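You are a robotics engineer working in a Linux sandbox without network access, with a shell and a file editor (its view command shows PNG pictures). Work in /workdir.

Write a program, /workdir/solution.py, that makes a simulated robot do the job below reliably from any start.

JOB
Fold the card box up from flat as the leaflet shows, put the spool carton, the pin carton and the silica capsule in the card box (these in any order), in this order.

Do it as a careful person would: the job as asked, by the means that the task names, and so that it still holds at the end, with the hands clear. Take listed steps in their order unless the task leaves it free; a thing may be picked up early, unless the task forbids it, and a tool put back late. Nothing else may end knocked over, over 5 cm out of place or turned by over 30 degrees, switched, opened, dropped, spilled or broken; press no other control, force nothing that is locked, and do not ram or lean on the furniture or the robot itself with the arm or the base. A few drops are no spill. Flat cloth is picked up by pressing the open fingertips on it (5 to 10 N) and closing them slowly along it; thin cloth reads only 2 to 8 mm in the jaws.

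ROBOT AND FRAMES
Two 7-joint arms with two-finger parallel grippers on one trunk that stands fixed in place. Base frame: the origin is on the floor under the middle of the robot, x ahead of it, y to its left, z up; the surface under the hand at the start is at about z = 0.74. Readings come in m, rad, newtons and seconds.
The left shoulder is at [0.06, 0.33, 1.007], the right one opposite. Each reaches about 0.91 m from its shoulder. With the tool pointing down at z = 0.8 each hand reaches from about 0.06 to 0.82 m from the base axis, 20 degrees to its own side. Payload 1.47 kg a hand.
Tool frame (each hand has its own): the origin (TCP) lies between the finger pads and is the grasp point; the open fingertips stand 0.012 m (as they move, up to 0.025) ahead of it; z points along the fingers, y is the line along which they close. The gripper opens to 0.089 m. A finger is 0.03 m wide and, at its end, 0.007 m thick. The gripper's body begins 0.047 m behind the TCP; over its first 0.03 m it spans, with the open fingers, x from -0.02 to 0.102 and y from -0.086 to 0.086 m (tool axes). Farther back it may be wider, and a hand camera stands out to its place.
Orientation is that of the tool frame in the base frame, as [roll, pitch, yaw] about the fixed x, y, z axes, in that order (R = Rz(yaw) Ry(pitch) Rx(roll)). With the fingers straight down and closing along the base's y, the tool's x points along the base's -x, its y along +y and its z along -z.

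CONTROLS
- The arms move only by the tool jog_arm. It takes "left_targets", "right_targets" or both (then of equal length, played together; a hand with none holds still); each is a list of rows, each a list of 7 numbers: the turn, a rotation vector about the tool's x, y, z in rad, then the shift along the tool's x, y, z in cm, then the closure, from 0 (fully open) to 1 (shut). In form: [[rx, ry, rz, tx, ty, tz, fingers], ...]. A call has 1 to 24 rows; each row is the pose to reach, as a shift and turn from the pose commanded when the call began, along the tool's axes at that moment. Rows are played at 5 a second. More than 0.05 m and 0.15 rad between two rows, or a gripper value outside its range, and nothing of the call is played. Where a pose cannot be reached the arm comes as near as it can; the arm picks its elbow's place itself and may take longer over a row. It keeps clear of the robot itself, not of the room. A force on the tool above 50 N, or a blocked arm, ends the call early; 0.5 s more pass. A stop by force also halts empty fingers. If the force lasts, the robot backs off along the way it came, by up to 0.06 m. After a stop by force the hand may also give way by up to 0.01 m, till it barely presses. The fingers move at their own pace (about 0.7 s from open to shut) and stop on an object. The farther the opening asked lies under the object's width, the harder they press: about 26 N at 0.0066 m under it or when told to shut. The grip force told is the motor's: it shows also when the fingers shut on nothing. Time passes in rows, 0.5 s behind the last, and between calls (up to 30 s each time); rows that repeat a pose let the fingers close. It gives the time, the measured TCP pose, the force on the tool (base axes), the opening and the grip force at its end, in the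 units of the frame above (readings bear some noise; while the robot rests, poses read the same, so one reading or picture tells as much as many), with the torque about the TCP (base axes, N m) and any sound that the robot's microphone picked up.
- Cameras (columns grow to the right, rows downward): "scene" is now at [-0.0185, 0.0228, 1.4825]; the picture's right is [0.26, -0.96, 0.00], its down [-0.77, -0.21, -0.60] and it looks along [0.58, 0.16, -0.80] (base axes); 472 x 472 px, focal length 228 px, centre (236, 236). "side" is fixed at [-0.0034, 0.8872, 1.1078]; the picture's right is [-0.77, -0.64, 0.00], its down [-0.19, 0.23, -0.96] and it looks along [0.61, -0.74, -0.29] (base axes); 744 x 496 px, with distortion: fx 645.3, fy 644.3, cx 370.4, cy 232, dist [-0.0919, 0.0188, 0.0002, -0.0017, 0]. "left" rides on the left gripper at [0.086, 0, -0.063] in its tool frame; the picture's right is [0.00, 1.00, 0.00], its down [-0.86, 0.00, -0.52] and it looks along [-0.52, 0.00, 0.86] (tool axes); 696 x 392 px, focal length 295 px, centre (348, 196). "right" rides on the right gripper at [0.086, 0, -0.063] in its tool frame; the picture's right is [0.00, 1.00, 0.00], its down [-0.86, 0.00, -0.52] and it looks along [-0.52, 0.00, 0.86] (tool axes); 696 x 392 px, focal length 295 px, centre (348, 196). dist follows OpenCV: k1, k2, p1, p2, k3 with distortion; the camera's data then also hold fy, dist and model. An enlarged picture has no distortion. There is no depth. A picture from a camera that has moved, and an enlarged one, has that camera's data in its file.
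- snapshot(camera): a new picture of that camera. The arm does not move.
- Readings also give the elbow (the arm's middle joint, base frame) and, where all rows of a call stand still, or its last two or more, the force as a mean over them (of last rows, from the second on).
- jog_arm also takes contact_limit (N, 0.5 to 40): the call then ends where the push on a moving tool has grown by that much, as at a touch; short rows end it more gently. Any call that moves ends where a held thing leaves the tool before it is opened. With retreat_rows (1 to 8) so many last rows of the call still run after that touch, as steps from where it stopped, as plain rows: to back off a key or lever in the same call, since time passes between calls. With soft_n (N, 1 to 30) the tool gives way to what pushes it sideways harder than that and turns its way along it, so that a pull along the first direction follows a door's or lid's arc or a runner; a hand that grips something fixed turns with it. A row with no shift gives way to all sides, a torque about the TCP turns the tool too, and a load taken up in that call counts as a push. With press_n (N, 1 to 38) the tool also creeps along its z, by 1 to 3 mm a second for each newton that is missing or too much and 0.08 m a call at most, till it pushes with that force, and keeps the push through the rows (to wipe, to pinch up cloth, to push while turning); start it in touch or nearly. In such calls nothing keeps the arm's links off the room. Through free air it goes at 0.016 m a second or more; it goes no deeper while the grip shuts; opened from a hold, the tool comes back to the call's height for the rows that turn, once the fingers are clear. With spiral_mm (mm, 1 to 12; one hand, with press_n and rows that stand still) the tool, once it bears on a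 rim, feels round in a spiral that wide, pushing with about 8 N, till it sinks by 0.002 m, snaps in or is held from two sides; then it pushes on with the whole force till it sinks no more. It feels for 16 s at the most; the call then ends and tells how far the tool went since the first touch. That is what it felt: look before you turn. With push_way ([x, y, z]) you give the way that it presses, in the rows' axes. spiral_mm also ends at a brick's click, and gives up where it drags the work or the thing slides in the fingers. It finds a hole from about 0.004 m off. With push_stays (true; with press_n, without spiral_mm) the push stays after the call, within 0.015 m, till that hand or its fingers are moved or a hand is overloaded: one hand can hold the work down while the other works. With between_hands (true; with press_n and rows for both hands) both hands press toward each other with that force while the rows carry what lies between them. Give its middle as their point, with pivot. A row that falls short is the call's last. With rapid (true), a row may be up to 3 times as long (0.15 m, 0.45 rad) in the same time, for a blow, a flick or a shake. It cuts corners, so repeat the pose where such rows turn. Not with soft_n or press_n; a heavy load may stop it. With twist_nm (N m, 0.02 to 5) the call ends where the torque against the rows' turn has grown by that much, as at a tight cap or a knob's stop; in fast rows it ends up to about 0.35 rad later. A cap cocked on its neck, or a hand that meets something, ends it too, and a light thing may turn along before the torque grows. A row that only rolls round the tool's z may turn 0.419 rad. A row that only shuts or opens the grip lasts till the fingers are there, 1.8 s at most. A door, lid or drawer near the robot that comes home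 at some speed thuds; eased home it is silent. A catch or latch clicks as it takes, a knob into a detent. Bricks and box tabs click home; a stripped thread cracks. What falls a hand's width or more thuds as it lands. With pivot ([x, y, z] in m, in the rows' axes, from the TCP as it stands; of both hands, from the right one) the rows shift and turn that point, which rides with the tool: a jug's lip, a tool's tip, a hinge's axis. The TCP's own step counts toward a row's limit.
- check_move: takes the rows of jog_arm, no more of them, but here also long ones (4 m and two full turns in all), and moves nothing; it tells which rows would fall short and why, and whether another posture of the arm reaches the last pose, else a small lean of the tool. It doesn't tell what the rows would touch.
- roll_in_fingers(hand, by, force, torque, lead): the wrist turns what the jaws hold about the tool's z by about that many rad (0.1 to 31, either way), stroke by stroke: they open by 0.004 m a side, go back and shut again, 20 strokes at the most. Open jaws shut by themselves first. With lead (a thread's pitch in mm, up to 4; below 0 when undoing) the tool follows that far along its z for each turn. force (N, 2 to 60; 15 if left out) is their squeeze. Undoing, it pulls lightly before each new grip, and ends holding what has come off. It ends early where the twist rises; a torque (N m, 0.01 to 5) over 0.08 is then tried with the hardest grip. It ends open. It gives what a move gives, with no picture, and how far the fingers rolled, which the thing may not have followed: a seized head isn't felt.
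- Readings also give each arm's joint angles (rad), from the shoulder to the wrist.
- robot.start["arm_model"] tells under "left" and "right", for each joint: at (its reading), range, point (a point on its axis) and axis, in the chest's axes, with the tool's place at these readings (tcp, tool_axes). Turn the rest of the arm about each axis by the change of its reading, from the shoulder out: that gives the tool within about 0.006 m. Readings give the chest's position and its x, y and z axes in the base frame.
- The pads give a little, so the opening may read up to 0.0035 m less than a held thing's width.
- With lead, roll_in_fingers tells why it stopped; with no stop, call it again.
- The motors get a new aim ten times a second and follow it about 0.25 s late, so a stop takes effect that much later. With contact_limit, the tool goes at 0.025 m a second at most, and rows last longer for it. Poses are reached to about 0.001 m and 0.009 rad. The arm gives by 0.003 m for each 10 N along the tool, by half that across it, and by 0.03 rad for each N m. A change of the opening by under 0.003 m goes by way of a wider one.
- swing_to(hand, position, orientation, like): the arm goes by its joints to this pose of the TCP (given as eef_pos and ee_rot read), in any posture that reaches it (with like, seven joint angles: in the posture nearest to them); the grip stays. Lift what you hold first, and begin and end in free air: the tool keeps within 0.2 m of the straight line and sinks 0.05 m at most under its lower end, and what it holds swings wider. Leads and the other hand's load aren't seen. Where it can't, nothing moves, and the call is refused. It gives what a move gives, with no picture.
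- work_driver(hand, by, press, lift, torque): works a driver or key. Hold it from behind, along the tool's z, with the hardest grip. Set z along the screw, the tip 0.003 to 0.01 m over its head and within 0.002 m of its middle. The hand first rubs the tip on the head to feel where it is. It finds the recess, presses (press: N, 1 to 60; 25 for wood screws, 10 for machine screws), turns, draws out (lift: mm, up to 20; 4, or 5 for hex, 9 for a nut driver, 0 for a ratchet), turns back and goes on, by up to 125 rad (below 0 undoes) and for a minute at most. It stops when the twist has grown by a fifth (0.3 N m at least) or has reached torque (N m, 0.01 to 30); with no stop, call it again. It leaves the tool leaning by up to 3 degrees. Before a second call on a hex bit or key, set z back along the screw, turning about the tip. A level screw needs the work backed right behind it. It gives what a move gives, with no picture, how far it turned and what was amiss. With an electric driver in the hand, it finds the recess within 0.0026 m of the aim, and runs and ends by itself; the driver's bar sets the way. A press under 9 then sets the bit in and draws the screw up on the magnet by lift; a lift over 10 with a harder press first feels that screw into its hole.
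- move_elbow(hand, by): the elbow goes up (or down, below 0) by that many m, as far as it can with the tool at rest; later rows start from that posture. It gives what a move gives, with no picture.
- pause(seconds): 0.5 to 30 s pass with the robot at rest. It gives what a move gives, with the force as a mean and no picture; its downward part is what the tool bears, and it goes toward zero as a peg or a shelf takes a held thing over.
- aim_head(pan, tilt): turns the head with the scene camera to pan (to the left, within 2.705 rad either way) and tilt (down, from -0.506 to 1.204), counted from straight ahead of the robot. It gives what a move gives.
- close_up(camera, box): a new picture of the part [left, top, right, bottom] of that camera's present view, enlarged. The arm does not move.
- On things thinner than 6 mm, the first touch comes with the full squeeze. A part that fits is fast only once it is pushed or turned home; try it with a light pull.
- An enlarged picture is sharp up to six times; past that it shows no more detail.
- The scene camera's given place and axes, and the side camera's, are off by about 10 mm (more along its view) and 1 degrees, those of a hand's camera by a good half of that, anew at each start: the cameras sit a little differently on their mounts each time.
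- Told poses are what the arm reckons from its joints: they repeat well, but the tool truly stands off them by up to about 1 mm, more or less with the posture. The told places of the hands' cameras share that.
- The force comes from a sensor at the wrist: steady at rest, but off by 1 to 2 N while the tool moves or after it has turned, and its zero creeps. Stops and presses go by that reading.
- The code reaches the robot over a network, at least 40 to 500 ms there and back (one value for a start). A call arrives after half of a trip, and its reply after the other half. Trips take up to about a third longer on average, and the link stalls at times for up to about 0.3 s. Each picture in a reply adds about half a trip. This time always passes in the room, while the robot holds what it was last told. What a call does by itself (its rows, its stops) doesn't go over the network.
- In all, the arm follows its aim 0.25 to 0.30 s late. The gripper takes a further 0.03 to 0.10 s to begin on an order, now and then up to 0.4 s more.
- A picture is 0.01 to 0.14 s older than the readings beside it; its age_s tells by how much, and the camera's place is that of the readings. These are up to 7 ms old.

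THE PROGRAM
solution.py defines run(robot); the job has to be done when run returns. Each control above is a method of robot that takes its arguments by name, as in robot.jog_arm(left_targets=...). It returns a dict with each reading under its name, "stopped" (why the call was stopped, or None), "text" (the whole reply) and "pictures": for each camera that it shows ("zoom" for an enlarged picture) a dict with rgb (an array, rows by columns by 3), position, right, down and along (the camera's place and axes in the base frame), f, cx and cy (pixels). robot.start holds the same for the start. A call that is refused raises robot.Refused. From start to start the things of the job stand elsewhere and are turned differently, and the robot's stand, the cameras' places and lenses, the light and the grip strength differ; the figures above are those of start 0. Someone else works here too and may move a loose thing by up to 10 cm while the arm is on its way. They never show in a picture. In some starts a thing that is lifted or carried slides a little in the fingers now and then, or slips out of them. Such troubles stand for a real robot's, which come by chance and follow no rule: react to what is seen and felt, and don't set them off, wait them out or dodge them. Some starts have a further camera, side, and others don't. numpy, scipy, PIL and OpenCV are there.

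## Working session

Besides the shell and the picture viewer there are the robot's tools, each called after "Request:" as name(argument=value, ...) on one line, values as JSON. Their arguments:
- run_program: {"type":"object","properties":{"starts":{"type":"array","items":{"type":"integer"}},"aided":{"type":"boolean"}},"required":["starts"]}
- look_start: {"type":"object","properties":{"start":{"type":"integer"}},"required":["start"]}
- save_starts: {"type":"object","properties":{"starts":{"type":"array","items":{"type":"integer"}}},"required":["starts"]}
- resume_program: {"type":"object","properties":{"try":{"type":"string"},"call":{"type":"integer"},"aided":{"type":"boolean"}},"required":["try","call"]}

Start 0 reads:
time: 0.0
left_eef_pos: [0.4987, 0.3951, 1.0199]
left_ee_rot: [-3.142, 0.0, 3.14]
left_wrist_force: [0.0, 0.0, 0.0]
left_torque: [0.0, 0.0, 0.0]
left_grip_width: 0.0888
left_finger_force: 0.0
left_joint angles: [-1.566, -0.436, 1.213, 1.997, 0.421, 1.33, 2.649]
left_elbow: [0.1088, 0.223, 1.28]
right_eef_pos: [0.4613, -0.0367, 0.9905]
right_ee_rot: [3.141, 0.0, 3.141]
right_wrist_force: [0.0, 0.0, 0.0]
right_torque: [0.0, 0.0, 0.0]
right_grip_width: 0.0888
right_finger_force: 0.0
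right_joint angles: [0.419, 0.079, 0.22, 1.881, -0.019, 1.183, -2.496]
right_elbow: [0.1229, -0.289, 1.2953]
chest position: [-0.0, -0.0001, 1.007]
chest axes: [[1.0, -0.0002, 0.0], [0.0002, 1.0, 0.0], [0.0, 0.0, 1.0]]
head pan, tilt: [0.267, 0.922]
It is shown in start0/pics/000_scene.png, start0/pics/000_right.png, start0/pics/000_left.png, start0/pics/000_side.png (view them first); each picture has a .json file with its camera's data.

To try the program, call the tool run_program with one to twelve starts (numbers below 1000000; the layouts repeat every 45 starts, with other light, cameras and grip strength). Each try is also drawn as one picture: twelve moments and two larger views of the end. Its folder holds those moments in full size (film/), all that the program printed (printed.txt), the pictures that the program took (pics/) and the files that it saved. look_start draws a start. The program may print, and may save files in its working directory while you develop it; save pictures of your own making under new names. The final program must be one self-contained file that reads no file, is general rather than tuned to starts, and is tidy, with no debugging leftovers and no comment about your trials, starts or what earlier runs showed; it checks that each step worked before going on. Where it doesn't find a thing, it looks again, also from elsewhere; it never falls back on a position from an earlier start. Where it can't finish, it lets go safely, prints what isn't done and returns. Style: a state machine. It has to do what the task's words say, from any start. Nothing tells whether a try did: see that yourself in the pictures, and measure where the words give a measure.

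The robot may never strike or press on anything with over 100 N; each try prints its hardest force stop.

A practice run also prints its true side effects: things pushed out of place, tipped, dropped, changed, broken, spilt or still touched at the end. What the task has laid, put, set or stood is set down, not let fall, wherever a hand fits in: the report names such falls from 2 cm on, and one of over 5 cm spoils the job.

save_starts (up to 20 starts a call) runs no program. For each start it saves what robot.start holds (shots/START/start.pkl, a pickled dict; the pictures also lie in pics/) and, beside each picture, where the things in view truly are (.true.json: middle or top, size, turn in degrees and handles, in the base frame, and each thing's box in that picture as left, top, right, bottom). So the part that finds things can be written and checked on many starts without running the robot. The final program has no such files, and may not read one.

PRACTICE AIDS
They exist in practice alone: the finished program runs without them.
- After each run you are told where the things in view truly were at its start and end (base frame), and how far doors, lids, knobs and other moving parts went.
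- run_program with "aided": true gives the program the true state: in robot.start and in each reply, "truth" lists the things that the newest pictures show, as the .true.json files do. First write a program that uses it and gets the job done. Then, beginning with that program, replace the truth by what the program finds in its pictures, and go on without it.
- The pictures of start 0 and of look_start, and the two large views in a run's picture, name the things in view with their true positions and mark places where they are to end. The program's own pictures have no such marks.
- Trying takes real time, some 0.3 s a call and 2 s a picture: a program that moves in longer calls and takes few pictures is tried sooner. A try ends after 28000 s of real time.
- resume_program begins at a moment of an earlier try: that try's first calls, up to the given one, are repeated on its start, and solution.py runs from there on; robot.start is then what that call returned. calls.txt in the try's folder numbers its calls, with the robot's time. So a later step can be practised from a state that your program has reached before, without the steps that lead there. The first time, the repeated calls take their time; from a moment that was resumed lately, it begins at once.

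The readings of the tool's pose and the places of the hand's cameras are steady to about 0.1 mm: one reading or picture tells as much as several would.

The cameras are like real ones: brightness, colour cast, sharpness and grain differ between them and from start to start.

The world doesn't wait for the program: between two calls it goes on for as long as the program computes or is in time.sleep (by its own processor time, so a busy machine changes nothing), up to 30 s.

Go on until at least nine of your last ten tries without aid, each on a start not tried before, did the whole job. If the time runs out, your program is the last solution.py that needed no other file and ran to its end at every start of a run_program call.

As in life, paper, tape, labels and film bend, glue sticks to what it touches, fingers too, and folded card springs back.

```bash
cd /workdir; ls -laR . | head -50; cat start0/pics/*.json; nproc; free -g
```

```text
.:
total 16
drwxr-xr-x  4 agent agent 4096 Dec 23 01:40 .
drwxr-xr-x 22 root  root  4096 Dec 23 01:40 ..
drwxr-xr-x  2 agent agent 4096 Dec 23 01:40 pics
drwxr-xr-x  3 agent agent 4096 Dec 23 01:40 start0

./pics:
total 8
drwxr-xr-x 2 agent agent 4096 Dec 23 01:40 .
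drwxr-xr-x 4 agent agent 4096 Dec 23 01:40 ..

./start0:
total 12
drwxr-xr-x 3 agent agent 4096 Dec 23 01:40 .
drwxr-xr-x 4 agent agent 4096 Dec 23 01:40 ..
drwxr-xr-x 2 agent agent 4096 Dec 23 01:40 pics

./start0/pics:
total 1560
drwxr-xr-x 2 agent agent   4096 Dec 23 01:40 .
drwxr-xr-x 3 agent agent   4096 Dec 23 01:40 ..
-rw-r--r-- 1 agent agent    195 Jan  1  1970 000_left.json
-rw-r--r-- 1 agent agent 369236 Jan  1  1970 000_left.png
-rw-r--r-- 1 agent agent    198 Jan  1  1970 000_right.json
-rw-r--r-- 1 agent agent 356021 Jan  1  1970 000_right.png
-rw-r--r-- 1 agent agent    199 Jan  1  1970 000_scene.json
-rw-r--r-- 1 agent agent 324279 Jan  1  1970 000_scene.png
-rw-r--r-- 1 agent agent    278 Jan  1  1970 000_side.json
-rw-r--r-- 1 agent agent 513576 Jan  1  1970 000_side.png
{"position": [0.4116, 0.3942, 1.084], "right": [0.0033, 1.0, -0.001], "down": [0.8561, -0.0023, 0.5169], "along": [0.5169, -0.0026, -0.8561], "f": 294.9, "cx": 348.0, "cy": 196.0, "age_s": 0.111}{"position": [0.3749, -0.0363, 1.0533], "right": [0.0024, 1.0, -0.0012], "down": [0.8562, -0.0015, 0.5167], "along": [0.5167, -0.0023, -0.8562], "f": 294.9, "cx": 348.0, "cy": 196.0, "age_s": 0.097}{"position": [-0.0185, 0.0228, 1.4825], "right": [0.2633, -0.9647, 0.0], "down": [-0.7685, -0.2098, -0.6045], "along": [0.5831, 0.1592, -0.7966], "f": 227.5, "cx": 236.0, "cy": 236.0, "age_s": 0.131}{"position": [-0.0034, 0.8872, 1.1078], "right": [-0.7711, -0.6367, 0.0], "down": [-0.186, 0.2252, -0.9564], "along": [0.6089, -0.7375, -0.2921], "f": 645.3, "cx": 370.4, "cy": 232.0, "fy": 644.3, "dist": [-0.0919, 0.0188, 0.0002, -0.0017, 0], "model": "radial", "age_s": 0.114}2
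               total        used        free      shared  buff/cache   available
Mem:               3           0           3           0           0           3
Swap:              0           0           0
```

View /workdir/start0/pics/000_scene.png

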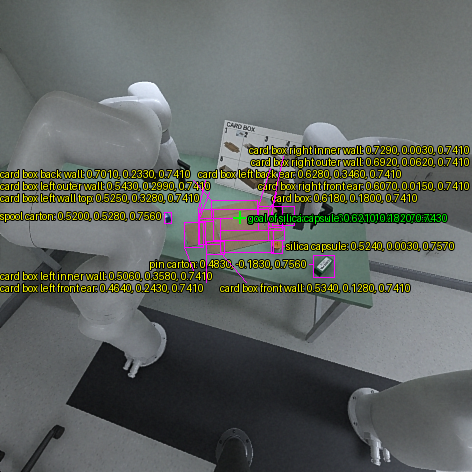

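View /workdir/start0/pics/000_right.png

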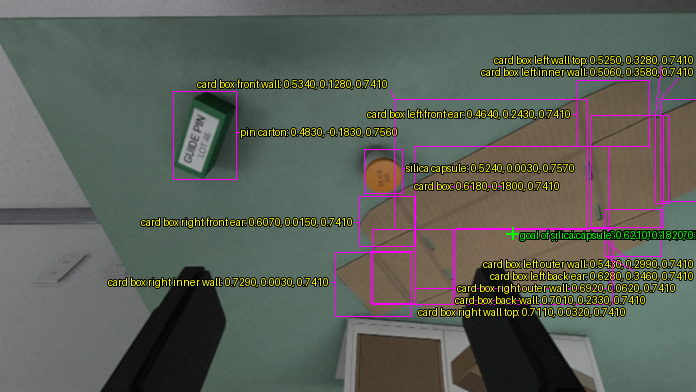

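View /workdir/start0/pics/000_left.png

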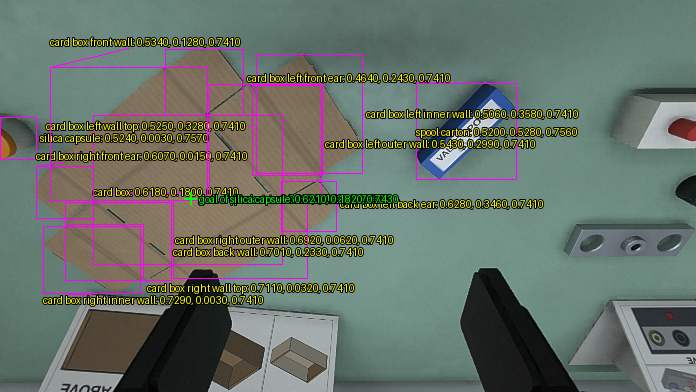

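View /workdir/start0/pics/000_side.png

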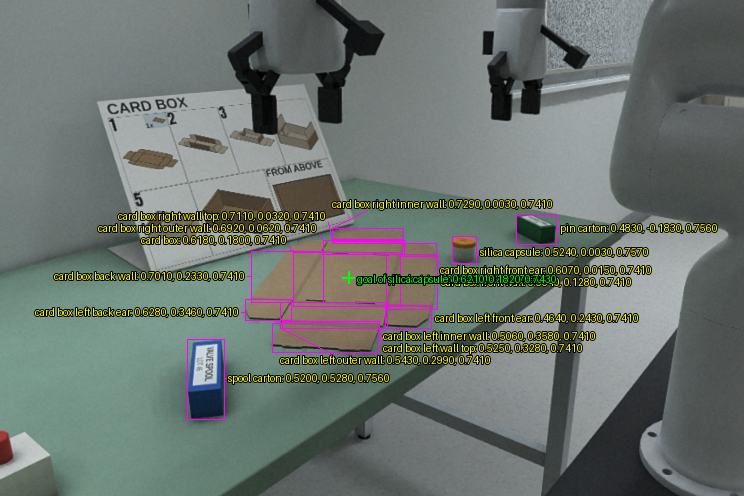

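Request:
save_starts(starts=[0,1,2,3,4,5,6,7,8,9,10,11,12,13,14,15,16,17,18,19])

```text
shots/0: start.pkl, pics/000_scene.true.json, pics/000_right.true.json, pics/000_left.true.json, pics/000_side.true.json
shots/1: start.pkl, pics/000_scene.true.json, pics/000_right.true.json, pics/000_left.true.json, pics/000_side.true.json
shots/2: start.pkl, pics/000_scene.true.json, pics/000_right.true.json, pics/000_left.true.json, pics/000_side.true.json
shots/3: start.pkl, pics/000_scene.true.json, pics/000_right.true.json, pics/000_left.true.json, pics/000_side.true.json
shots/4: start.pkl, pics/000_scene.true.json, pics/000_right.true.json, pics/000_left.true.json, pics/000_side.true.json
shots/5: start.pkl, pics/000_scene.true.json, pics/000_right.true.json, pics/000_left.true.json, pics/000_side.true.json
shots/6: start.pkl, pics/000_scene.true.json, pics/000_right.true.json, pics/000_left.true.json, pics/000_side.true.json
shots/7: start.pkl, pics/000_scene.true.json, pics/000_right.true.json, pics/000_left.true.json, pics/000_side.true.json
shots/8: start.pkl, pics/000_scene.true.json, pics/000_right.true.json, pics/000_left.true.json, pics/000_side.true.json
shots/9: start.pkl, pics/000_scene.true.json, pics/000_right.true.json, pics/000_left.true.json, pics/000_side.true.json
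shots/10: start.pkl, pics/000_scene.true.json, pics/000_right.true.json, pics/000_left.true.json, pics/000_side.true.json
shots/11: start.pkl, pics/000_scene.true.json, pics/000_right.true.json, pics/000_left.true.json, pics/000_side.true.json
shots/12: start.pkl, pics/000_scene.true.json, pics/000_right.true.json, pics/000_left.true.json, pics/000_side.true.json
shots/13: start.pkl, pics/000_scene.true.json, pics/000_right.true.json, pics/000_left.true.json, pics/000_side.true.json
shots/14: start.pkl, pics/000_scene.true.json, pics/000_right.true.json, pics/000_left.true.json, pics/000_side.true.json
shots/15: start.pkl, pics/000_scene.true.json, pics/000_right.true.json, pics/000_left.true.json, pics/000_side.true.json
shots/16: start.pkl, pics/000_scene.true.json, pics/000_right.true.json, pics/000_left.true.json, pics/000_side.true.json
shots/17: start.pkl, pics/000_scene.true.json, pics/000_right.true.json, pics/000_left.true.json, pics/000_side.true.json
shots/18: start.pkl, pics/000_scene.true.json, pics/000_right.true.json, pics/000_left.true.json, pics/000_side.true.json
shots/19: start.pkl, pics/000_scene.true.json, pics/000_right.true.json, pics/000_left.true.json, pics/000_side.true.json
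```

Request:
save_starts(starts=[20,21,22,23,24,25,26,27,28,29,30,31,32,33,34,35,36,37,38,39])

```text
shots/20: start.pkl, pics/000_scene.true.json, pics/000_right.true.json, pics/000_left.true.json, pics/000_side.true.json
shots/21: start.pkl, pics/000_scene.true.json, pics/000_right.true.json, pics/000_left.true.json, pics/000_side.true.json
shots/22: start.pkl, pics/000_scene.true.json, pics/000_right.true.json, pics/000_left.true.json, pics/000_side.true.json
shots/23: start.pkl, pics/000_scene.true.json, pics/000_right.true.json, pics/000_left.true.json, pics/000_side.true.json
shots/24: start.pkl, pics/000_scene.true.json, pics/000_right.true.json, pics/000_left.true.json, pics/000_side.true.json
shots/25: start.pkl, pics/000_scene.true.json, pics/000_right.true.json, pics/000_left.true.json, pics/000_side.true.json
shots/26: start.pkl, pics/000_scene.true.json, pics/000_right.true.json, pics/000_left.true.json, pics/000_side.true.json
shots/27: start.pkl, pics/000_scene.true.json, pics/000_right.true.json, pics/000_left.true.json, pics/000_side.true.json
shots/28: start.pkl, pics/000_scene.true.json, pics/000_right.true.json, pics/000_left.true.json, pics/000_side.true.json
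shots/29: start.pkl, pics/000_scene.true.json, pics/000_right.true.json, pics/000_left.true.json, pics/000_side.true.json
shots/30: start.pkl, pics/000_scene.true.json, pics/000_right.true.json, pics/000_left.true.json, pics/000_side.true.json
shots/31: start.pkl, pics/000_scene.true.json, pics/000_right.true.json, pics/000_left.true.json, pics/000_side.true.json
shots/32: start.pkl, pics/000_scene.true.json, pics/000_right.true.json, pics/000_left.true.json, pics/000_side.true.json
shots/33: start.pkl, pics/000_scene.true.json, pics/000_right.true.json, pics/000_left.true.json, pics/000_side.true.json
shots/34: start.pkl, pics/000_scene.true.json, pics/000_right.true.json, pics/000_left.true.json, pics/000_side.true.json
shots/35: start.pkl, pics/000_scene.true.json, pics/000_right.true.json, pics/000_left.true.json, pics/000_side.true.json
shots/36: start.pkl, pics/000_scene.true.json, pics/000_right.true.json, pics/000_left.true.json, pics/000_side.true.json
shots/37: start.pkl, pics/000_scene.true.json, pics/000_right.true.json, pics/000_left.true.json, pics/000_side.true.json
shots/38: start.pkl, pics/000_scene.true.json, pics/000_right.true.json, pics/000_left.true.json, pics/000_side.true.json
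shots/39: start.pkl, pics/000_scene.true.json, pics/000_right.true.json, pics/000_left.true.json, pics/000_side.true.json
```

Request:
save_starts(starts=[40,41,42,43,44,45,46,47])

```text
shots/40: start.pkl, pics/000_scene.true.json, pics/000_right.true.json, pics/000_left.true.json, pics/000_side.true.json
shots/41: start.pkl, pics/000_scene.true.json, pics/000_right.true.json, pics/000_left.true.json, pics/000_side.true.json
shots/42: start.pkl, pics/000_scene.true.json, pics/000_right.true.json, pics/000_left.true.json, pics/000_side.true.json
shots/43: start.pkl, pics/000_scene.true.json, pics/000_right.true.json, pics/000_left.true.json, pics/000_side.true.json
shots/44: start.pkl, pics/000_scene.true.json, pics/000_right.true.json, pics/000_left.true.json, pics/000_side.true.json
shots/45: start.pkl, pics/000_scene.true.json, pics/000_right.true.json, pics/000_left.true.json, pics/000_side.true.json
shots/46: start.pkl, pics/000_scene.true.json, pics/000_right.true.json, pics/000_left.true.json, pics/000_side.true.json
shots/47: start.pkl, pics/000_scene.true.json, pics/000_right.true.json, pics/000_left.true.json, pics/000_side.true.json
```

```bash
cd /workdir; ls shots/0 shots/0/pics; cat shots/0/pics/000_scene.true.json; python3 -c "
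import pickle
s=pickle.load(open('shots/0/start.pkl','rb'))
for k,v in s.items():
    if k!='pictures': print(k,':',v)
for k,v in s['pictures'].items(): print(k,{a:(b if a!='rgb' else b.shape) for a,b in v.items()})
"; python3 -V; pip list 2>/dev/null
```

```text
shots/0:
pics
start.pkl

shots/0/pics:
000_left.json
000_left.png
000_left.true.json
000_right.json
000_right.png
000_right.true.json
000_scene.json
000_scene.png
000_scene.true.json
000_side.json
000_side.png
000_side.true.json
{"time_s": 0.0, "things": [{"name": "card box", "centre": [0.618, 0.18, 0.741], "size": [0.216, 0.133, 0.003], "yaw": -58.0, "tilt": 0, "foot_top_z": [0.74, 0.743], "box": [213, 209, 268, 240]}, {"name": "spool carton", "centre": [0.52, 0.528, 0.756], "size": [0.032, 0.108, 0.032], "yaw": 51.0, "tilt": 0, "foot_top_z": [0.74, 0.772], "box": [164, 212, 171, 223]}, {"name": "card box inside", "top": [0.621, 0.182, 0.743], "size": [0.172, 0.106], "yaw": -58.0}, {"name": "pin carton", "centre": [0.483, -0.183, 0.756], "size": [0.032, 0.08, 0.032], "yaw": 60.0, "tilt": 0, "foot_top_z": [0.74, 0.772], "box": [313, 255, 334, 277]}, {"name": "silica capsule", "centre": [0.524, 0.003, 0.757], "size": [0.04, 0.04, 0.034], "yaw": -169.0, "tilt": 0, "foot_top_z": [0.74, 0.774], "box": [271, 240, 282, 253]}, {"name": "card box left inner wall", "centre": [0.506, 0.358, 0.741], "handles": [[0.494, 0.377, 0.741]], "moves": "turns", "axis": [0.85, 0.53, 0.0], "pivot": [0.523, 0.331, 0.741], "now": 0.0, "shut_open": [90.0, 0.0], "box": [184, 222, 203, 247]}, {"name": "card box left wall top", "centre": [0.525, 0.328, 0.741], "moves": "turns", "axis": [0.85, 0.53, 0.0], "pivot": [0.527, 0.325, 0.741], "now": 0.0, "shut_open": [90.0, 0.0], "box": [198, 222, 205, 244]}, {"name": "card box right front ear",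 "centre": [0.607, 0.015, 0.741], "handles": [[0.624, -0.004, 0.741]], "moves": "turns", "axis": [-0.85, -0.53, 0.0], "pivot": [0.59, 0.039, 0.741], "now": 0.0, "shut_open": [90.0, 0.0], "box": [268, 227, 284, 240]}, {"name": "card box left outer wall", "centre": [0.543, 0.299, 0.741], "moves": "turns", "axis": [0.85, 0.53, 0.0], "pivot": [0.56, 0.272, 0.741], "now": 0.0, "shut_open": [90.0, 0.0], "box": [199, 218, 220, 244]}, {"name": "card box front wall", "centre": [0.534, 0.128, 0.741], "moves": "turns", "axis": [-0.53, 0.85, 0.0], "pivot": [0.561, 0.145, 0.741], "now": 0.0, "shut_open": [90.0, 0.0], "box": [220, 230, 273, 252]}, {"name": "card box left back ear", "centre": [0.628, 0.346, 0.741], "handles": [[0.611, 0.365, 0.741]], "moves": "turns", "axis": [0.85, 0.53, 0.0], "pivot": [0.646, 0.322, 0.741], "now": 0.0, "shut_open": [90.0, 0.0], "box": [198, 209, 213, 221]}, {"name": "card box left front ear", "centre": [0.464, 0.243, 0.741], "handles": [[0.454, 0.266, 0.741]], "moves": "turns", "axis": [0.85, 0.53, 0.0], "pivot": [0.478, 0.217, 0.741], "now": 0.0, "shut_open": [90.0, 0.0], "box": [206, 241, 224, 254]}, {"name": "card box right outer wall", "centre": [0.692, 0.062, 0.741], "moves": "turns", "axis": [-0.85, -0.53, 0.0], "pivot": [0.675, 0.089, 0.741], "now": 0.0, "shut_open": [90.0, 0.0], "box": [258, 206, 282, 230]}, {"name": "card box right wall top", "centre": [0.711, 0.032, 0.741], "moves": "turns", "axis": [-0.85, -0.53, 0.0], "pivot": [0.709, 0.035, 0.741], "now": 0.0, "shut_open": [90.0, 0.0]}, {"name": "card box right inner wall", "centre": [0.729, 0.003, 0.741], "handles": [[0.741, -0.017, 0.741]], "moves": "turns", "axis": [-0.85, -0.53, 0.0], "pivot": [0.712, 0.029, 0.741], "now": 0.0, "shut_open": [90.0, 0.0], "box": [272, 206, 294, 225]},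 {"name": "card box back wall", "centre": [0.701, 0.233, 0.741], "moves": "turns", "axis": [0.53, -0.85, 0.0], "pivot": [0.674, 0.216, 0.741], "now": 0.0, "shut_open": [90.0, 0.0], "box": [211, 200, 257, 218]}]}stopped : None
text : time: 0.0
left_eef_pos: [0.4987, 0.3951, 1.0199]
left_ee_rot: [-3.142, 0.0, 3.14]
left_wrist_force: [0.0, 0.0, 0.0]
left_torque: [0.0, 0.0, 0.0]
left_grip_width: 0.0888
left_finger_force: 0.0
left_joint angles: [-1.566, -0.436, 1.213, 1.997, 0.421, 1.33, 2.649]
left_elbow: [0.1088, 0.223, 1.28]
right_eef_pos: [0.4613, -0.0367, 0.9905]
right_ee_rot: [3.141, 0.0, 3.141]
right_wrist_force: [0.0, 0.0, 0.0]
right_torque: [0.0, 0.0, 0.0]
right_grip_width: 0.0888
right_finger_force: 0.0
right_joint angles: [0.419, 0.079, 0.22, 1.881, -0.019, 1.183, -2.496]
right_elbow: [0.1229, -0.289, 1.2953]
chest position: [-0.0, -0.0001, 1.007]
chest axes: [[1.0, -0.0002, 0.0], [0.0002, 1.0, 0.0], [0.0, 0.0, 1.0]]
head pan, tilt: [0.267, 0.922]
time : 0.0
left_eef_pos : [0.4987, 0.3951, 1.0199]
left_ee_rot : [-3.142, 0.0, 3.14]
left_wrist_force : [0.0, 0.0, 0.0]
left_torque : [0.0, 0.0, 0.0]
left_grip_width : 0.0888
left_finger_force : 0.0
left_joint angles : [-1.566, -0.436, 1.213, 1.997, 0.421, 1.33, 2.649]
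left_elbow : [0.1088, 0.223, 1.28]
right_eef_pos : [0.4613, -0.0367, 0.9905]
right_ee_rot : [3.141, 0.0, 3.141]
right_wrist_force : [0.0, 0.0, 0.0]
right_torque : [0.0, 0.0, 0.0]
right_grip_width : 0.0888
right_finger_force : 0.0
right_joint angles : [0.419, 0.079, 0.22, 1.881, -0.019, 1.183, -2.496]
right_elbow : [0.1229, -0.289, 1.2953]
chest position : [-0.0, -0.0001, 1.007]
chest axes : [[1.0, -0.0002, 0.0], [0.0002, 1.0, 0.0], [0.0, 0.0, 1.0]]
head pan, tilt : [0.267, 0.922]
arm_model : {'left': {'at': [-1.56521, -0.43616, 1.21388, 1.99613, 0.4201, 1.32977, 2.64906], 'range': [[-3.05433, 3.05433], [-2.02458, 2.05949], [-3.05433, 3.05433], [-0.05236, 3.15905], [-3.05433, 3.05433], [-1.65806, 3.10669], [-3.05433, 3.05433]], 'point': [[0.06, 0.33, 0.0], [0.06, 0.33, 0.0], [0.0593, 0.2062, 0.2656], [0.1086, 0.2226, 0.2733], [0.4316, 0.3596, 0.26], [0.4316, 0.3596, 0.26], [0.4986, 0.3954, 0.1629]], 'axis': [[0.0, 0.0, -1.0], [-1.0, 0.0056, 0.0], [0.0024, 0.4224, -0.9064], [-0.3447, 0.8512, 0.3958], [-0.8561, -0.458, 0.2395], [-0.4717, 0.8817, -0.0001], [0.0007, 0.0005, 1.0]], 'slides': [False, False, False, False, False, False, False], 'tcp': [0.4985, 0.3953, 0.0131], 'tool_axes': [[-1.0, 0.0013, 0.0007], [0.0013, 1.0, -0.0005], [-0.0007, -0.0005, -1.0]]}, 'right': {'at': [0.41836, 0.07924, 0.22078, 1.88164, -0.01885, 1.18403, -2.49582], 'range': [[-3.05433, 3.05433], [-2.02458, 2.05949], [-3.05433, 3.05433], [-0.05236, 3.15905], [-3.05433, 3.05433], [-1.65806, 3.10669], [-3.05433, 3.05433]], 'point': [[0.06, -0.33, 0.0], [0.06, -0.33, 0.0], [0.0812, -0.3206, 0.2921], [0.1232, -0.2893, 0.288], [0.4007, -0.0821, 0.2302], [0.4007, -0.0821, 0.2302], [0.4613, -0.0365, 0.1331]], 'axis': [[0.0, 0.0, 1.0], [-0.4062, 0.9138, 0.0], [0.0723, 0.0321, 0.9969], [-0.5958, 0.803, 0.0173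], [0.7394, 0.5568, -0.3784], [-0.6016, 0.7988, -0.0002], [-0.0008, -0.0009, -1.0]], 'slides': [False, False, False, False, False, False, False], 'tcp': [0.4612, -0.0366, -0.0167], 'tool_axes': [[-1.0, 0.0002, 0.0008], [0.0002, 1.0, -0.0009], [-0.0008, -0.0009, -1.0]]}}
scene {'position': array([-0.0185,  0.0228,  1.4825]), 'right': array([ 0.2633, -0.9647,  0.    ]), 'down': array([-0.7685, -0.2098, -0.6045]), 'along': array([ 0.5831,  0.1592, -0.7966]), 'f': 227.5, 'cx': 236.0, 'cy': 236.0, 'age_s': 0.131, 'rgb': (472, 472, 3)}
right {'position': array([ 0.3749, -0.0363,  1.0533]), 'right': array([ 0.0024,  1.    , -0.0012]), 'down': array([ 0.8562, -0.0015,  0.5167]), 'along': array([ 0.5167, -0.0023, -0.8562]), 'f': 294.9, 'cx': 348.0, 'cy': 196.0, 'age_s': 0.097, 'rgb': (392, 696, 3)}
left {'position': array([0.4116, 0.3942, 1.084 ]), 'right': array([ 0.0033,  1.    , -0.001 ]), 'down': array([ 0.8561, -0.0023,  0.5169]), 'along': array([ 0.5169, -0.0026, -0.8561]), 'f': 294.9, 'cx': 348.0, 'cy': 196.0, 'age_s': 0.111, 'rgb': (392, 696, 3)}
side {'position': array([-0.0034,  0.8872,  1.1078]), 'right': array([-0.7711, -0.6367,  0.    ]), 'down': array([-0.186 ,  0.2252, -0.9564]), 'along': array([ 0.6089, -0.7375, -0.2921]), 'f': 645.3, 'cx': 370.4, 'cy': 232.0, 'fy': 644.3, 'dist': array([-0.0919,  0.0188,  0.0002, -0.0017,  0.    ]), 'model': 'radial', 'age_s': 0.114, 'rgb': (496, 744, 3)}
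Python 3.13.15
```

```bash
cd /workdir; mkdir -p dev; cat > dev/summ.py <<'E'
import pickle,json,glob,numpy as np
def things(s):
    T={}
    for f in glob.glob(f'/workdir/shots/{s}/pics/*.true.json'):
        for t in json.load(open(f))['things']: T[t['name']]=t
    return T
if __name__=='__main__':
  names=set()
  for s in range(48):
    T=things(s); names|=set(T)
    st=pickle.load(open(f'shots/{s}/start.pkl','rb'))
    b=T['card box']
    g=lambda n:(T[n]['centre'],T[n]['size'],T[n]['yaw']) if n in T else None
    try: h=np.linalg.norm(np.subtract(T['card box left outer wall']['pivot'],T['card box left wall top']['pivot']))
    except: h=0
    print(s,'side' in st['pictures'],b['centre'],b['size'],b['yaw'],round(h,3),'|',*[ (n[:6],t['centre'],t.get('size'),t.get('yaw')) for n,t in sorted(T.items()) if not n.startswith('card box')])
  print(names)
E
python3 dev/summ.py; python3 -c "
import numpy,scipy,cv2,PIL;print(numpy.__version__,scipy.__version__,cv2.__version__,PIL.__version__)"; python3 -c "import mujoco"; python3 -c "import matplotlib"; which gcc g++
```

```text
0 True [0.618, 0.18, 0.741] [0.216, 0.133, 0.003] -58.0 0.062 | ('pin ca', [0.483, -0.183, 0.756], [0.032, 0.08, 0.032], 60.0) ('silica', [0.524, 0.003, 0.757], [0.04, 0.04, 0.034], -169.0) ('spool ', [0.52, 0.528, 0.756], [0.032, 0.108, 0.032], 51.0)
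1 True [0.535, -0.034, 0.741] [0.216, 0.133, 0.003] 91.0 0.063 | ('pin ca', [0.739, -0.345, 0.756], [0.032, 0.08, 0.032], -10.0) ('silica', [0.655, -0.298, 0.757], [0.04, 0.04, 0.034], -48.0) ('spool ', [0.646, 0.347, 0.756], [0.032, 0.108, 0.032], 166.0)
2 True [0.636, 0.04, 0.741] [0.216, 0.133, 0.003] -97.0 0.063 | ('pin ca', [0.665, -0.318, 0.756], [0.032, 0.08, 0.032], 121.0) ('silica', [0.807, -0.154, 0.757], [0.04, 0.04, 0.034], -156.0) ('spool ', [0.568, 0.415, 0.756], [0.032, 0.108, 0.032], -38.0)
3 True [0.5, -0.112, 0.741] [0.216, 0.133, 0.003] 68.0 0.063 | ('pin ca', [0.418, -0.407, 0.756], [0.032, 0.08, 0.032], 79.0) ('silica', [0.534, -0.359, 0.757], [0.04, 0.04, 0.034], 162.0) ('spool ', [0.502, 0.307, 0.756], [0.032, 0.108, 0.032], -100.0)
4 True [0.588, 0.005, 0.741] [0.216, 0.133, 0.003] 79.0 0.063 | ('pin ca', [0.583, -0.336, 0.756], [0.032, 0.08, 0.032], -33.0) ('silica', [0.354, -0.083, 0.757], [0.04, 0.04, 0.034], -94.0) ('spool ', [0.475, 0.434, 0.756], [0.032, 0.108, 0.032], -23.0)
5 True [0.578, -0.068, 0.741] [0.216, 0.133, 0.003] 91.0 0.063 | ('pin ca', [0.483, -0.418, 0.756], [0.032, 0.08, 0.032], -156.0) ('silica', [0.607, -0.447, 0.757], [0.04, 0.04, 0.034], -152.0) ('spool ', [0.54, 0.343, 0.756], [0.032, 0.108, 0.032], -160.0)
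6 True [0.577, -0.036, 0.741] [0.216, 0.133, 0.003] 96.0 0.063 | ('pin ca', [0.692, -0.352, 0.756], [0.032, 0.08, 0.032], 72.0) ('silica', [0.372, -0.344, 0.757], [0.04, 0.04, 0.034], 80.0) ('spool ', [0.444, 0.36, 0.756], [0.032, 0.108, 0.032], 69.0)
7 True [0.546, 0.221, 0.741] [0.216, 0.133, 0.003] 54.0 0.063 | ('pin ca', [0.606, -0.137, 0.756], [0.032, 0.08, 0.032], 155.0) ('silica', [0.721, -0.084, 0.757], [0.04, 0.04, 0.034], 108.0) ('spool ', [0.503, 0.499, 0.756], [0.032, 0.108, 0.032], -104.0)
8 True [0.582, 0.0, 0.741] [0.216, 0.133, 0.003] 103.0 0.064 | ('pin ca', [0.662, -0.347, 0.756], [0.032, 0.08, 0.032], 47.0) ('silica', [0.433, -0.308, 0.757], [0.04, 0.04, 0.034], -122.0) ('spool ', [0.497, 0.287, 0.756], [0.032, 0.108, 0.032], -139.0)
9 True [0.624, 0.185, 0.741] [0.216, 0.133, 0.003] -94.0 0.063 | ('pin ca', [0.585, -0.244, 0.756], [0.032, 0.08, 0.032], -153.0) ('silica', [0.706, -0.247, 0.757], [0.04, 0.04, 0.034], -165.0) ('spool ', [0.452, 0.297, 0.756], [0.032, 0.108, 0.032], -14.0)
10 True [0.595, 0.014, 0.741] [0.216, 0.133, 0.003] 88.0 0.063 | ('pin ca', [0.462, -0.289, 0.756], [0.032, 0.08, 0.032], -69.0) ('silica', [0.472, -0.192, 0.757], [0.04, 0.04, 0.034], 18.0) ('spool ', [0.39, 0.324, 0.756], [0.032, 0.108, 0.032], -38.0)
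11 True [0.545, 0.048, 0.741] [0.216, 0.133, 0.003] 87.0 0.062 | ('pin ca', [0.426, -0.442, 0.756], [0.032, 0.08, 0.032], 160.0) ('silica', [0.61, -0.282, 0.757], [0.04, 0.04, 0.034], -69.0) ('spool ', [0.371, 0.267, 0.756], [0.032, 0.108, 0.032], 76.0)
12 True [0.643, 0.003, 0.741] [0.216, 0.133, 0.003] 95.0 0.063 | ('pin ca', [0.484, -0.224, 0.756], [0.032, 0.08, 0.032], -13.0) ('silica', [0.56, -0.396, 0.757], [0.04, 0.04, 0.034], 176.0) ('spool ', [0.61, 0.28, 0.756], [0.032, 0.108, 0.032], -90.0)
13 True [0.622, -0.042, 0.741] [0.216, 0.133, 0.003] -113.0 0.063 | ('pin ca', [0.562, -0.398, 0.756], [0.032, 0.08, 0.032], -21.0) ('silica', [0.765, -0.252, 0.757], [0.04, 0.04, 0.034], 17.0) ('spool ', [0.62, 0.343, 0.756], [0.032, 0.108, 0.032], 60.0)
14 True [0.619, 0.15, 0.741] [0.216, 0.133, 0.003] 133.0 0.063 | ('pin ca', [0.543, -0.243, 0.756], [0.032, 0.08, 0.032], -51.0) ('silica', [0.637, -0.185, 0.757], [0.04, 0.04, 0.034], 140.0) ('spool ', [0.743, 0.445, 0.756], [0.032, 0.108, 0.032], 21.0)
15 True [0.603, 0.107, 0.741] [0.216, 0.133, 0.003] 49.0 0.064 | ('pin ca', [0.564, -0.245, 0.756], [0.032, 0.08, 0.032], 2.0) ('silica', [0.816, -0.248, 0.757], [0.04, 0.04, 0.034], 34.0) ('spool ', [0.654, 0.411, 0.756], [0.032, 0.108, 0.032], 62.0)
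16 True [0.601, -0.107, 0.741] [0.216, 0.133, 0.003] -100.0 0.064 | ('pin ca', [0.472, -0.378, 0.756], [0.032, 0.08, 0.032], 104.0) ('silica', [0.695, -0.446, 0.757], [0.04, 0.04, 0.034], -116.0) ('spool ', [0.434, 0.197, 0.756], [0.032, 0.108, 0.032], -111.0)
17 True [0.528, 0.085, 0.741] [0.216, 0.133, 0.003] 118.0 0.063 | ('pin ca', [0.418, -0.368, 0.756], [0.032, 0.08, 0.032], -28.0) ('silica', [0.471, -0.257, 0.757], [0.04, 0.04, 0.034], 26.0) ('spool ', [0.504, 0.339, 0.756], [0.032, 0.108, 0.032], 17.0)
18 True [0.631, 0.081, 0.741] [0.216, 0.133, 0.003] 101.0 0.063 | ('pin ca', [0.54, -0.198, 0.756], [0.032, 0.08, 0.032], -79.0) ('silica', [0.664, -0.325, 0.757], [0.04, 0.04, 0.034], -77.0) ('spool ', [0.614, 0.427, 0.756], [0.032, 0.108, 0.032], 108.0)
19 True [0.647, 0.04, 0.741] [0.216, 0.133, 0.003] -108.0 0.063 | ('pin ca', [0.572, -0.258, 0.756], [0.032, 0.08, 0.032], 103.0) ('silica', [0.787, -0.246, 0.757], [0.04, 0.04, 0.034], 44.0) ('spool ', [0.635, 0.45, 0.756], [0.032, 0.108, 0.032], -53.0)
20 True [0.575, 0.151, 0.741] [0.216, 0.133, 0.003] 125.0 0.062 | ('pin ca', [0.551, -0.215, 0.756], [0.032, 0.08, 0.032], -111.0) ('silica', [0.696, -0.175, 0.757], [0.04, 0.04, 0.034], -138.0) ('spool ', [0.598, 0.433, 0.756], [0.032, 0.108, 0.032], -162.0)
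21 True [0.568, -0.058, 0.741] [0.216, 0.133, 0.003] 116.0 0.063 | ('pin ca', [0.489, -0.368, 0.756], [0.032, 0.08, 0.032], 5.0) ('silica', [0.554, -0.367, 0.757], [0.04, 0.04, 0.034], -127.0) ('spool ', [0.578, 0.271, 0.756], [0.032, 0.108, 0.032], 64.0)
22 True [0.469, 0.007, 0.741] [0.216, 0.133, 0.003] -94.0 0.063 | ('pin ca', [0.333, -0.285, 0.756], [0.032, 0.08, 0.032], -33.0) ('silica', [0.664, -0.213, 0.757], [0.04, 0.04, 0.034], 74.0) ('spool ', [0.396, 0.38, 0.756], [0.032, 0.108, 0.032], 110.0)
23 True [0.63, -0.074, 0.741] [0.216, 0.133, 0.003] -107.0 0.063 | ('pin ca', [0.732, -0.449, 0.756], [0.032, 0.08, 0.032], -38.0) ('silica', [0.518, -0.364, 0.757], [0.04, 0.04, 0.034], -22.0) ('spool ', [0.547, 0.256, 0.756], [0.032, 0.108, 0.032], -83.0)
24 True [0.53, -0.002, 0.741] [0.216, 0.133, 0.003] -73.0 0.063 | ('pin ca', [0.666, -0.348, 0.756], [0.032, 0.08, 0.032], -36.0) ('silica', [0.426, -0.283, 0.757], [0.04, 0.04, 0.034], 118.0) ('spool ', [0.693, 0.319, 0.756], [0.032, 0.108, 0.032], 142.0)
25 True [0.599, -0.006, 0.741] [0.216, 0.133, 0.003] -98.0 0.064 | ('pin ca', [0.585, -0.322, 0.756], [0.032, 0.08, 0.032], 10.0) ('silica', [0.432, -0.298, 0.757], [0.04, 0.04, 0.034], -5.0) ('spool ', [0.508, 0.283, 0.756], [0.032, 0.108, 0.032], 117.0)
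26 True [0.539, 0.056, 0.741] [0.216, 0.133, 0.003] -102.0 0.063 | ('pin ca', [0.413, -0.267, 0.756], [0.032, 0.08, 0.032], 54.0) ('silica', [0.709, -0.077, 0.757], [0.04, 0.04, 0.034], 74.0) ('spool ', [0.534, 0.4, 0.756], [0.032, 0.108, 0.032], -35.0)
27 True [0.546, -0.023, 0.741] [0.216, 0.133, 0.003] 70.0 0.063 | ('pin ca', [0.634, -0.359, 0.756], [0.032, 0.08, 0.032], -103.0) ('silica', [0.535, -0.364, 0.757], [0.04, 0.04, 0.034], 120.0) ('spool ', [0.55, 0.313, 0.756], [0.032, 0.108, 0.032], 26.0)
28 True [0.58, 0.054, 0.741] [0.216, 0.133, 0.003] -139.0 0.064 | ('pin ca', [0.461, -0.341, 0.756], [0.032, 0.08, 0.032], 46.0) ('silica', [0.485, -0.236, 0.757], [0.04, 0.04, 0.034], -47.0) ('spool ', [0.549, 0.4, 0.756], [0.032, 0.108, 0.032], -146.0)
29 True [0.478, -0.008, 0.741] [0.216, 0.133, 0.003] -65.0 0.063 | ('pin ca', [0.398, -0.334, 0.756], [0.032, 0.08, 0.032], 124.0) ('silica', [0.417, -0.252, 0.757], [0.04, 0.04, 0.034], 32.0) ('spool ', [0.542, 0.301, 0.756], [0.032, 0.108, 0.032], 77.0)
30 True [0.608, 0.06, 0.741] [0.216, 0.133, 0.003] -112.0 0.063 | ('pin ca', [0.531, -0.223, 0.756], [0.032, 0.08, 0.032], 30.0) ('silica', [0.695, -0.206, 0.757], [0.04, 0.04, 0.034], -111.0) ('spool ', [0.575, 0.449, 0.756], [0.032, 0.108, 0.032], 11.0)
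31 True [0.438, -0.131, 0.741] [0.216, 0.133, 0.003] 135.0 0.064 | ('leafle', [0.808, 0.098, 0.873], [0.42, 0.193, 0.265], -82.0) ('pin ca', [0.639, -0.349, 0.756], [0.032, 0.08, 0.032], 158.0) ('silica', [0.402, -0.393, 0.757], [0.04, 0.04, 0.034], -68.0) ('spool ', [0.52, 0.276, 0.756], [0.032, 0.108, 0.032], -46.0)
32 True [0.471, -0.13, 0.741] [0.216, 0.133, 0.003] -142.0 0.063 | ('pin ca', [0.379, -0.332, 0.756], [0.032, 0.08, 0.032], -147.0) ('silica', [0.518, -0.379, 0.757], [0.04, 0.04, 0.034], -89.0) ('spool ', [0.548, 0.305, 0.756], [0.032, 0.108, 0.032], -52.0)
33 True [0.418, 0.106, 0.741] [0.216, 0.133, 0.003] 93.0 0.063 | ('pin ca', [0.485, -0.234, 0.756], [0.032, 0.08, 0.032], -35.0) ('silica', [0.364, -0.252, 0.757], [0.04, 0.04, 0.034], 12.0) ('spool ', [0.357, 0.422, 0.756], [0.032, 0.108, 0.032], -41.0)
34 True [0.594, -0.18, 0.741] [0.216, 0.133, 0.003] 95.0 0.063 | ('pin ca', [0.764, -0.298, 0.756], [0.032, 0.08, 0.032], 144.0) ('silica', [0.738, -0.416, 0.757], [0.04, 0.04, 0.034], 59.0) ('spool ', [0.68, 0.214, 0.756], [0.032, 0.108, 0.032], 158.0)
35 True [0.543, 0.066, 0.741] [0.216, 0.133, 0.003] -119.0 0.063 | ('pin ca', [0.588, -0.189, 0.756], [0.032, 0.08, 0.032], -48.0) ('silica', [0.405, -0.203, 0.757], [0.04, 0.04, 0.034], 53.0) ('spool ', [0.49, 0.382, 0.756], [0.032, 0.108, 0.032], -178.0)
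36 True [0.579, -0.052, 0.741] [0.216, 0.133, 0.003] 84.0 0.063 | ('pin ca', [0.438, -0.233, 0.756], [0.032, 0.08, 0.032], -161.0) ('silica', [0.541, -0.363, 0.757], [0.04, 0.04, 0.034], 146.0) ('spool ', [0.538, 0.336, 0.756], [0.032, 0.108, 0.032], -121.0)
37 True [0.543, 0.105, 0.741] [0.216, 0.133, 0.003] -133.0 0.063 | ('pin ca', [0.445, -0.227, 0.756], [0.032, 0.08, 0.032], 83.0) ('silica', [0.609, -0.154, 0.757], [0.04, 0.04, 0.034], -26.0) ('spool ', [0.462, 0.375, 0.756], [0.032, 0.108, 0.032], 96.0)
38 True [0.392, 0.086, 0.741] [0.216, 0.133, 0.003] -95.0 0.063 | ('pin ca', [0.597, -0.265, 0.756], [0.032, 0.08, 0.032], 78.0) ('silica', [0.473, -0.35, 0.757], [0.04, 0.04, 0.034], 10.0) ('spool ', [0.479, 0.474, 0.756], [0.032, 0.108, 0.032], -176.0)
39 True [0.579, 0.063, 0.741] [0.216, 0.133, 0.003] -56.0 0.063 | ('pin ca', [0.51, -0.244, 0.756], [0.032, 0.08, 0.032], -11.0) ('silica', [0.59, -0.242, 0.757], [0.04, 0.04, 0.034], -9.0) ('spool ', [0.438, 0.408, 0.756], [0.032, 0.108, 0.032], -14.0)
40 True [0.663, 0.017, 0.741] [0.216, 0.133, 0.003] 105.0 0.063 | ('pin ca', [0.507, -0.209, 0.756], [0.032, 0.08, 0.032], -180.0) ('silica', [0.544, -0.364, 0.757], [0.04, 0.04, 0.034], -74.0) ('spool ', [0.58, 0.307, 0.756], [0.032, 0.108, 0.032], 107.0)
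41 True [0.549, 0.009, 0.741] [0.216, 0.133, 0.003] -75.0 0.062 | ('pin ca', [0.757, -0.231, 0.756], [0.032, 0.08, 0.032], -138.0) ('silica', [0.611, -0.329, 0.757], [0.04, 0.04, 0.034], 87.0) ('spool ', [0.554, 0.395, 0.756], [0.032, 0.108, 0.032], 82.0)
42 True [0.635, 0.093, 0.741] [0.216, 0.133, 0.003] 90.0 0 | ('pin ca', [0.782, -0.177, 0.756], [0.032, 0.08, 0.032], 2.0) ('silica', [0.684, -0.26, 0.757], [0.04, 0.04, 0.034], 3.0) ('spool ', [0.434, 0.348, 0.756], [0.032, 0.108, 0.032], 1.0)
43 True [0.592, -0.118, 0.741] [0.216, 0.133, 0.003] 112.0 0.063 | ('pin ca', [0.47, -0.36, 0.756], [0.032, 0.08, 0.032], 146.0) ('silica', [0.549, -0.415, 0.757], [0.04, 0.04, 0.034], 45.0) ('spool ', [0.581, 0.442, 0.756], [0.032, 0.108, 0.032], -14.0)
44 True [0.577, 0.089, 0.741] [0.216, 0.133, 0.003] 83.0 0.062 | ('pin ca', [0.444, -0.174, 0.756], [0.032, 0.08, 0.032], 119.0) ('silica', [0.71, -0.185, 0.757], [0.04, 0.04, 0.034], 173.0) ('spool ', [0.419, 0.203, 0.756], [0.032, 0.108, 0.032], -23.0)
45 True [0.618, 0.18, 0.741] [0.216, 0.133, 0.003] -58.0 0.063 | ('pin ca', [0.483, -0.183, 0.756], [0.032, 0.08, 0.032], 60.0) ('silica', [0.524, 0.004, 0.757], [0.04, 0.04, 0.034], -169.0) ('spool ', [0.52, 0.528, 0.756], [0.032, 0.108, 0.032], 51.0)
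46 True [0.535, -0.034, 0.741] [0.216, 0.133, 0.003] 91.0 0.063 | ('pin ca', [0.739, -0.345, 0.756], [0.032, 0.08, 0.032], -10.0) ('silica', [0.655, -0.298, 0.757], [0.04, 0.04, 0.034], -48.0) ('spool ', [0.646, 0.347, 0.756], [0.032, 0.108, 0.032], 166.0)
47 True [0.636, 0.04, 0.741] [0.216, 0.133, 0.003] -97.0 0.063 | ('pin ca', [0.665, -0.318, 0.756], [0.032, 0.08, 0.032], 121.0) ('silica', [0.807, -0.154, 0.757], [0.04, 0.04, 0.034], -156.0) ('spool ', [0.568, 0.415, 0.756], [0.032, 0.108, 0.032], -38.0)
{'card box right back ear', 'card box front wall', 'card box inside', 'pin carton', 'card box left wall top', 'card box right wall top', 'card box left inner wall', 'card box left outer wall', 'card box', 'card box left front ear', 'leaflet', 'spool carton', 'card box right front ear', 'card box left back ear', 'card box right inner wall', 'silica capsule', 'card box back wall', 'card box right outer wall'}
2.3.5 1.16.1 4.12.0 12.3.0Traceback (most recent call last):
  File "<string>", line 1, in <module>
    import matplotlib
ModuleNotFoundError: No module named 'matplotlib'
which: no gcc in (/usr/local/sbin:/usr/local/bin:/usr/sbin:/usr/bin:/sbin:/bin)
which: no g++ in (/usr/local/sbin:/usr/local/bin:/usr/sbin:/usr/bin:/sbin:/bin)
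```

```bash
cd /workdir; python3 -c "import mujoco; print(mujoco.__version__)"; cat > dev/mont.py <<'E'
import sys,cv2,numpy as np
def mont(files,cols,scale,out,labels=None):
    ims=[]
    for i,f in enumerate(files):
        im=cv2.imread(f) if isinstance(f,str) else f
        im=cv2.resize(im,None,fx=scale,fy=scale,interpolation=cv2.INTER_AREA if scale<1 else cv2.INTER_CUBIC)
        cv2.putText(im,str(labels[i]) if labels else (f.split('/')[-1][:-4] if isinstance(f,str) else str(i)),(4,14),0,0.45,(0,255,255),1)
        ims.append(im)
    H=max(i.shape[0] for i in ims);W=max(i.shape[1] for i in ims)
    rows=(len(ims)+cols-1)//cols
    M=np.zeros((H*rows,W*cols,3),np.uint8)
    for k,i in enumerate(ims): M[k//cols*H:k//cols*H+i.shape[0],k%cols*W:k%cols*W+i.shape[1]]=i
    cv2.imwrite(out,M)
if __name__=='__main__':
    mont(sys.argv[4:],int(sys.argv[2]),float(sys.argv[3]),sys.argv[1])
E
python3 -c "
import sys;sys.path.insert(0,'dev')
from mont import *
mont([f'shots/{s}/pics/000_scene.png' for s in range(12)],4,1,'dev/m.png',list(range(12)))"
```

```text
3.10.0
```

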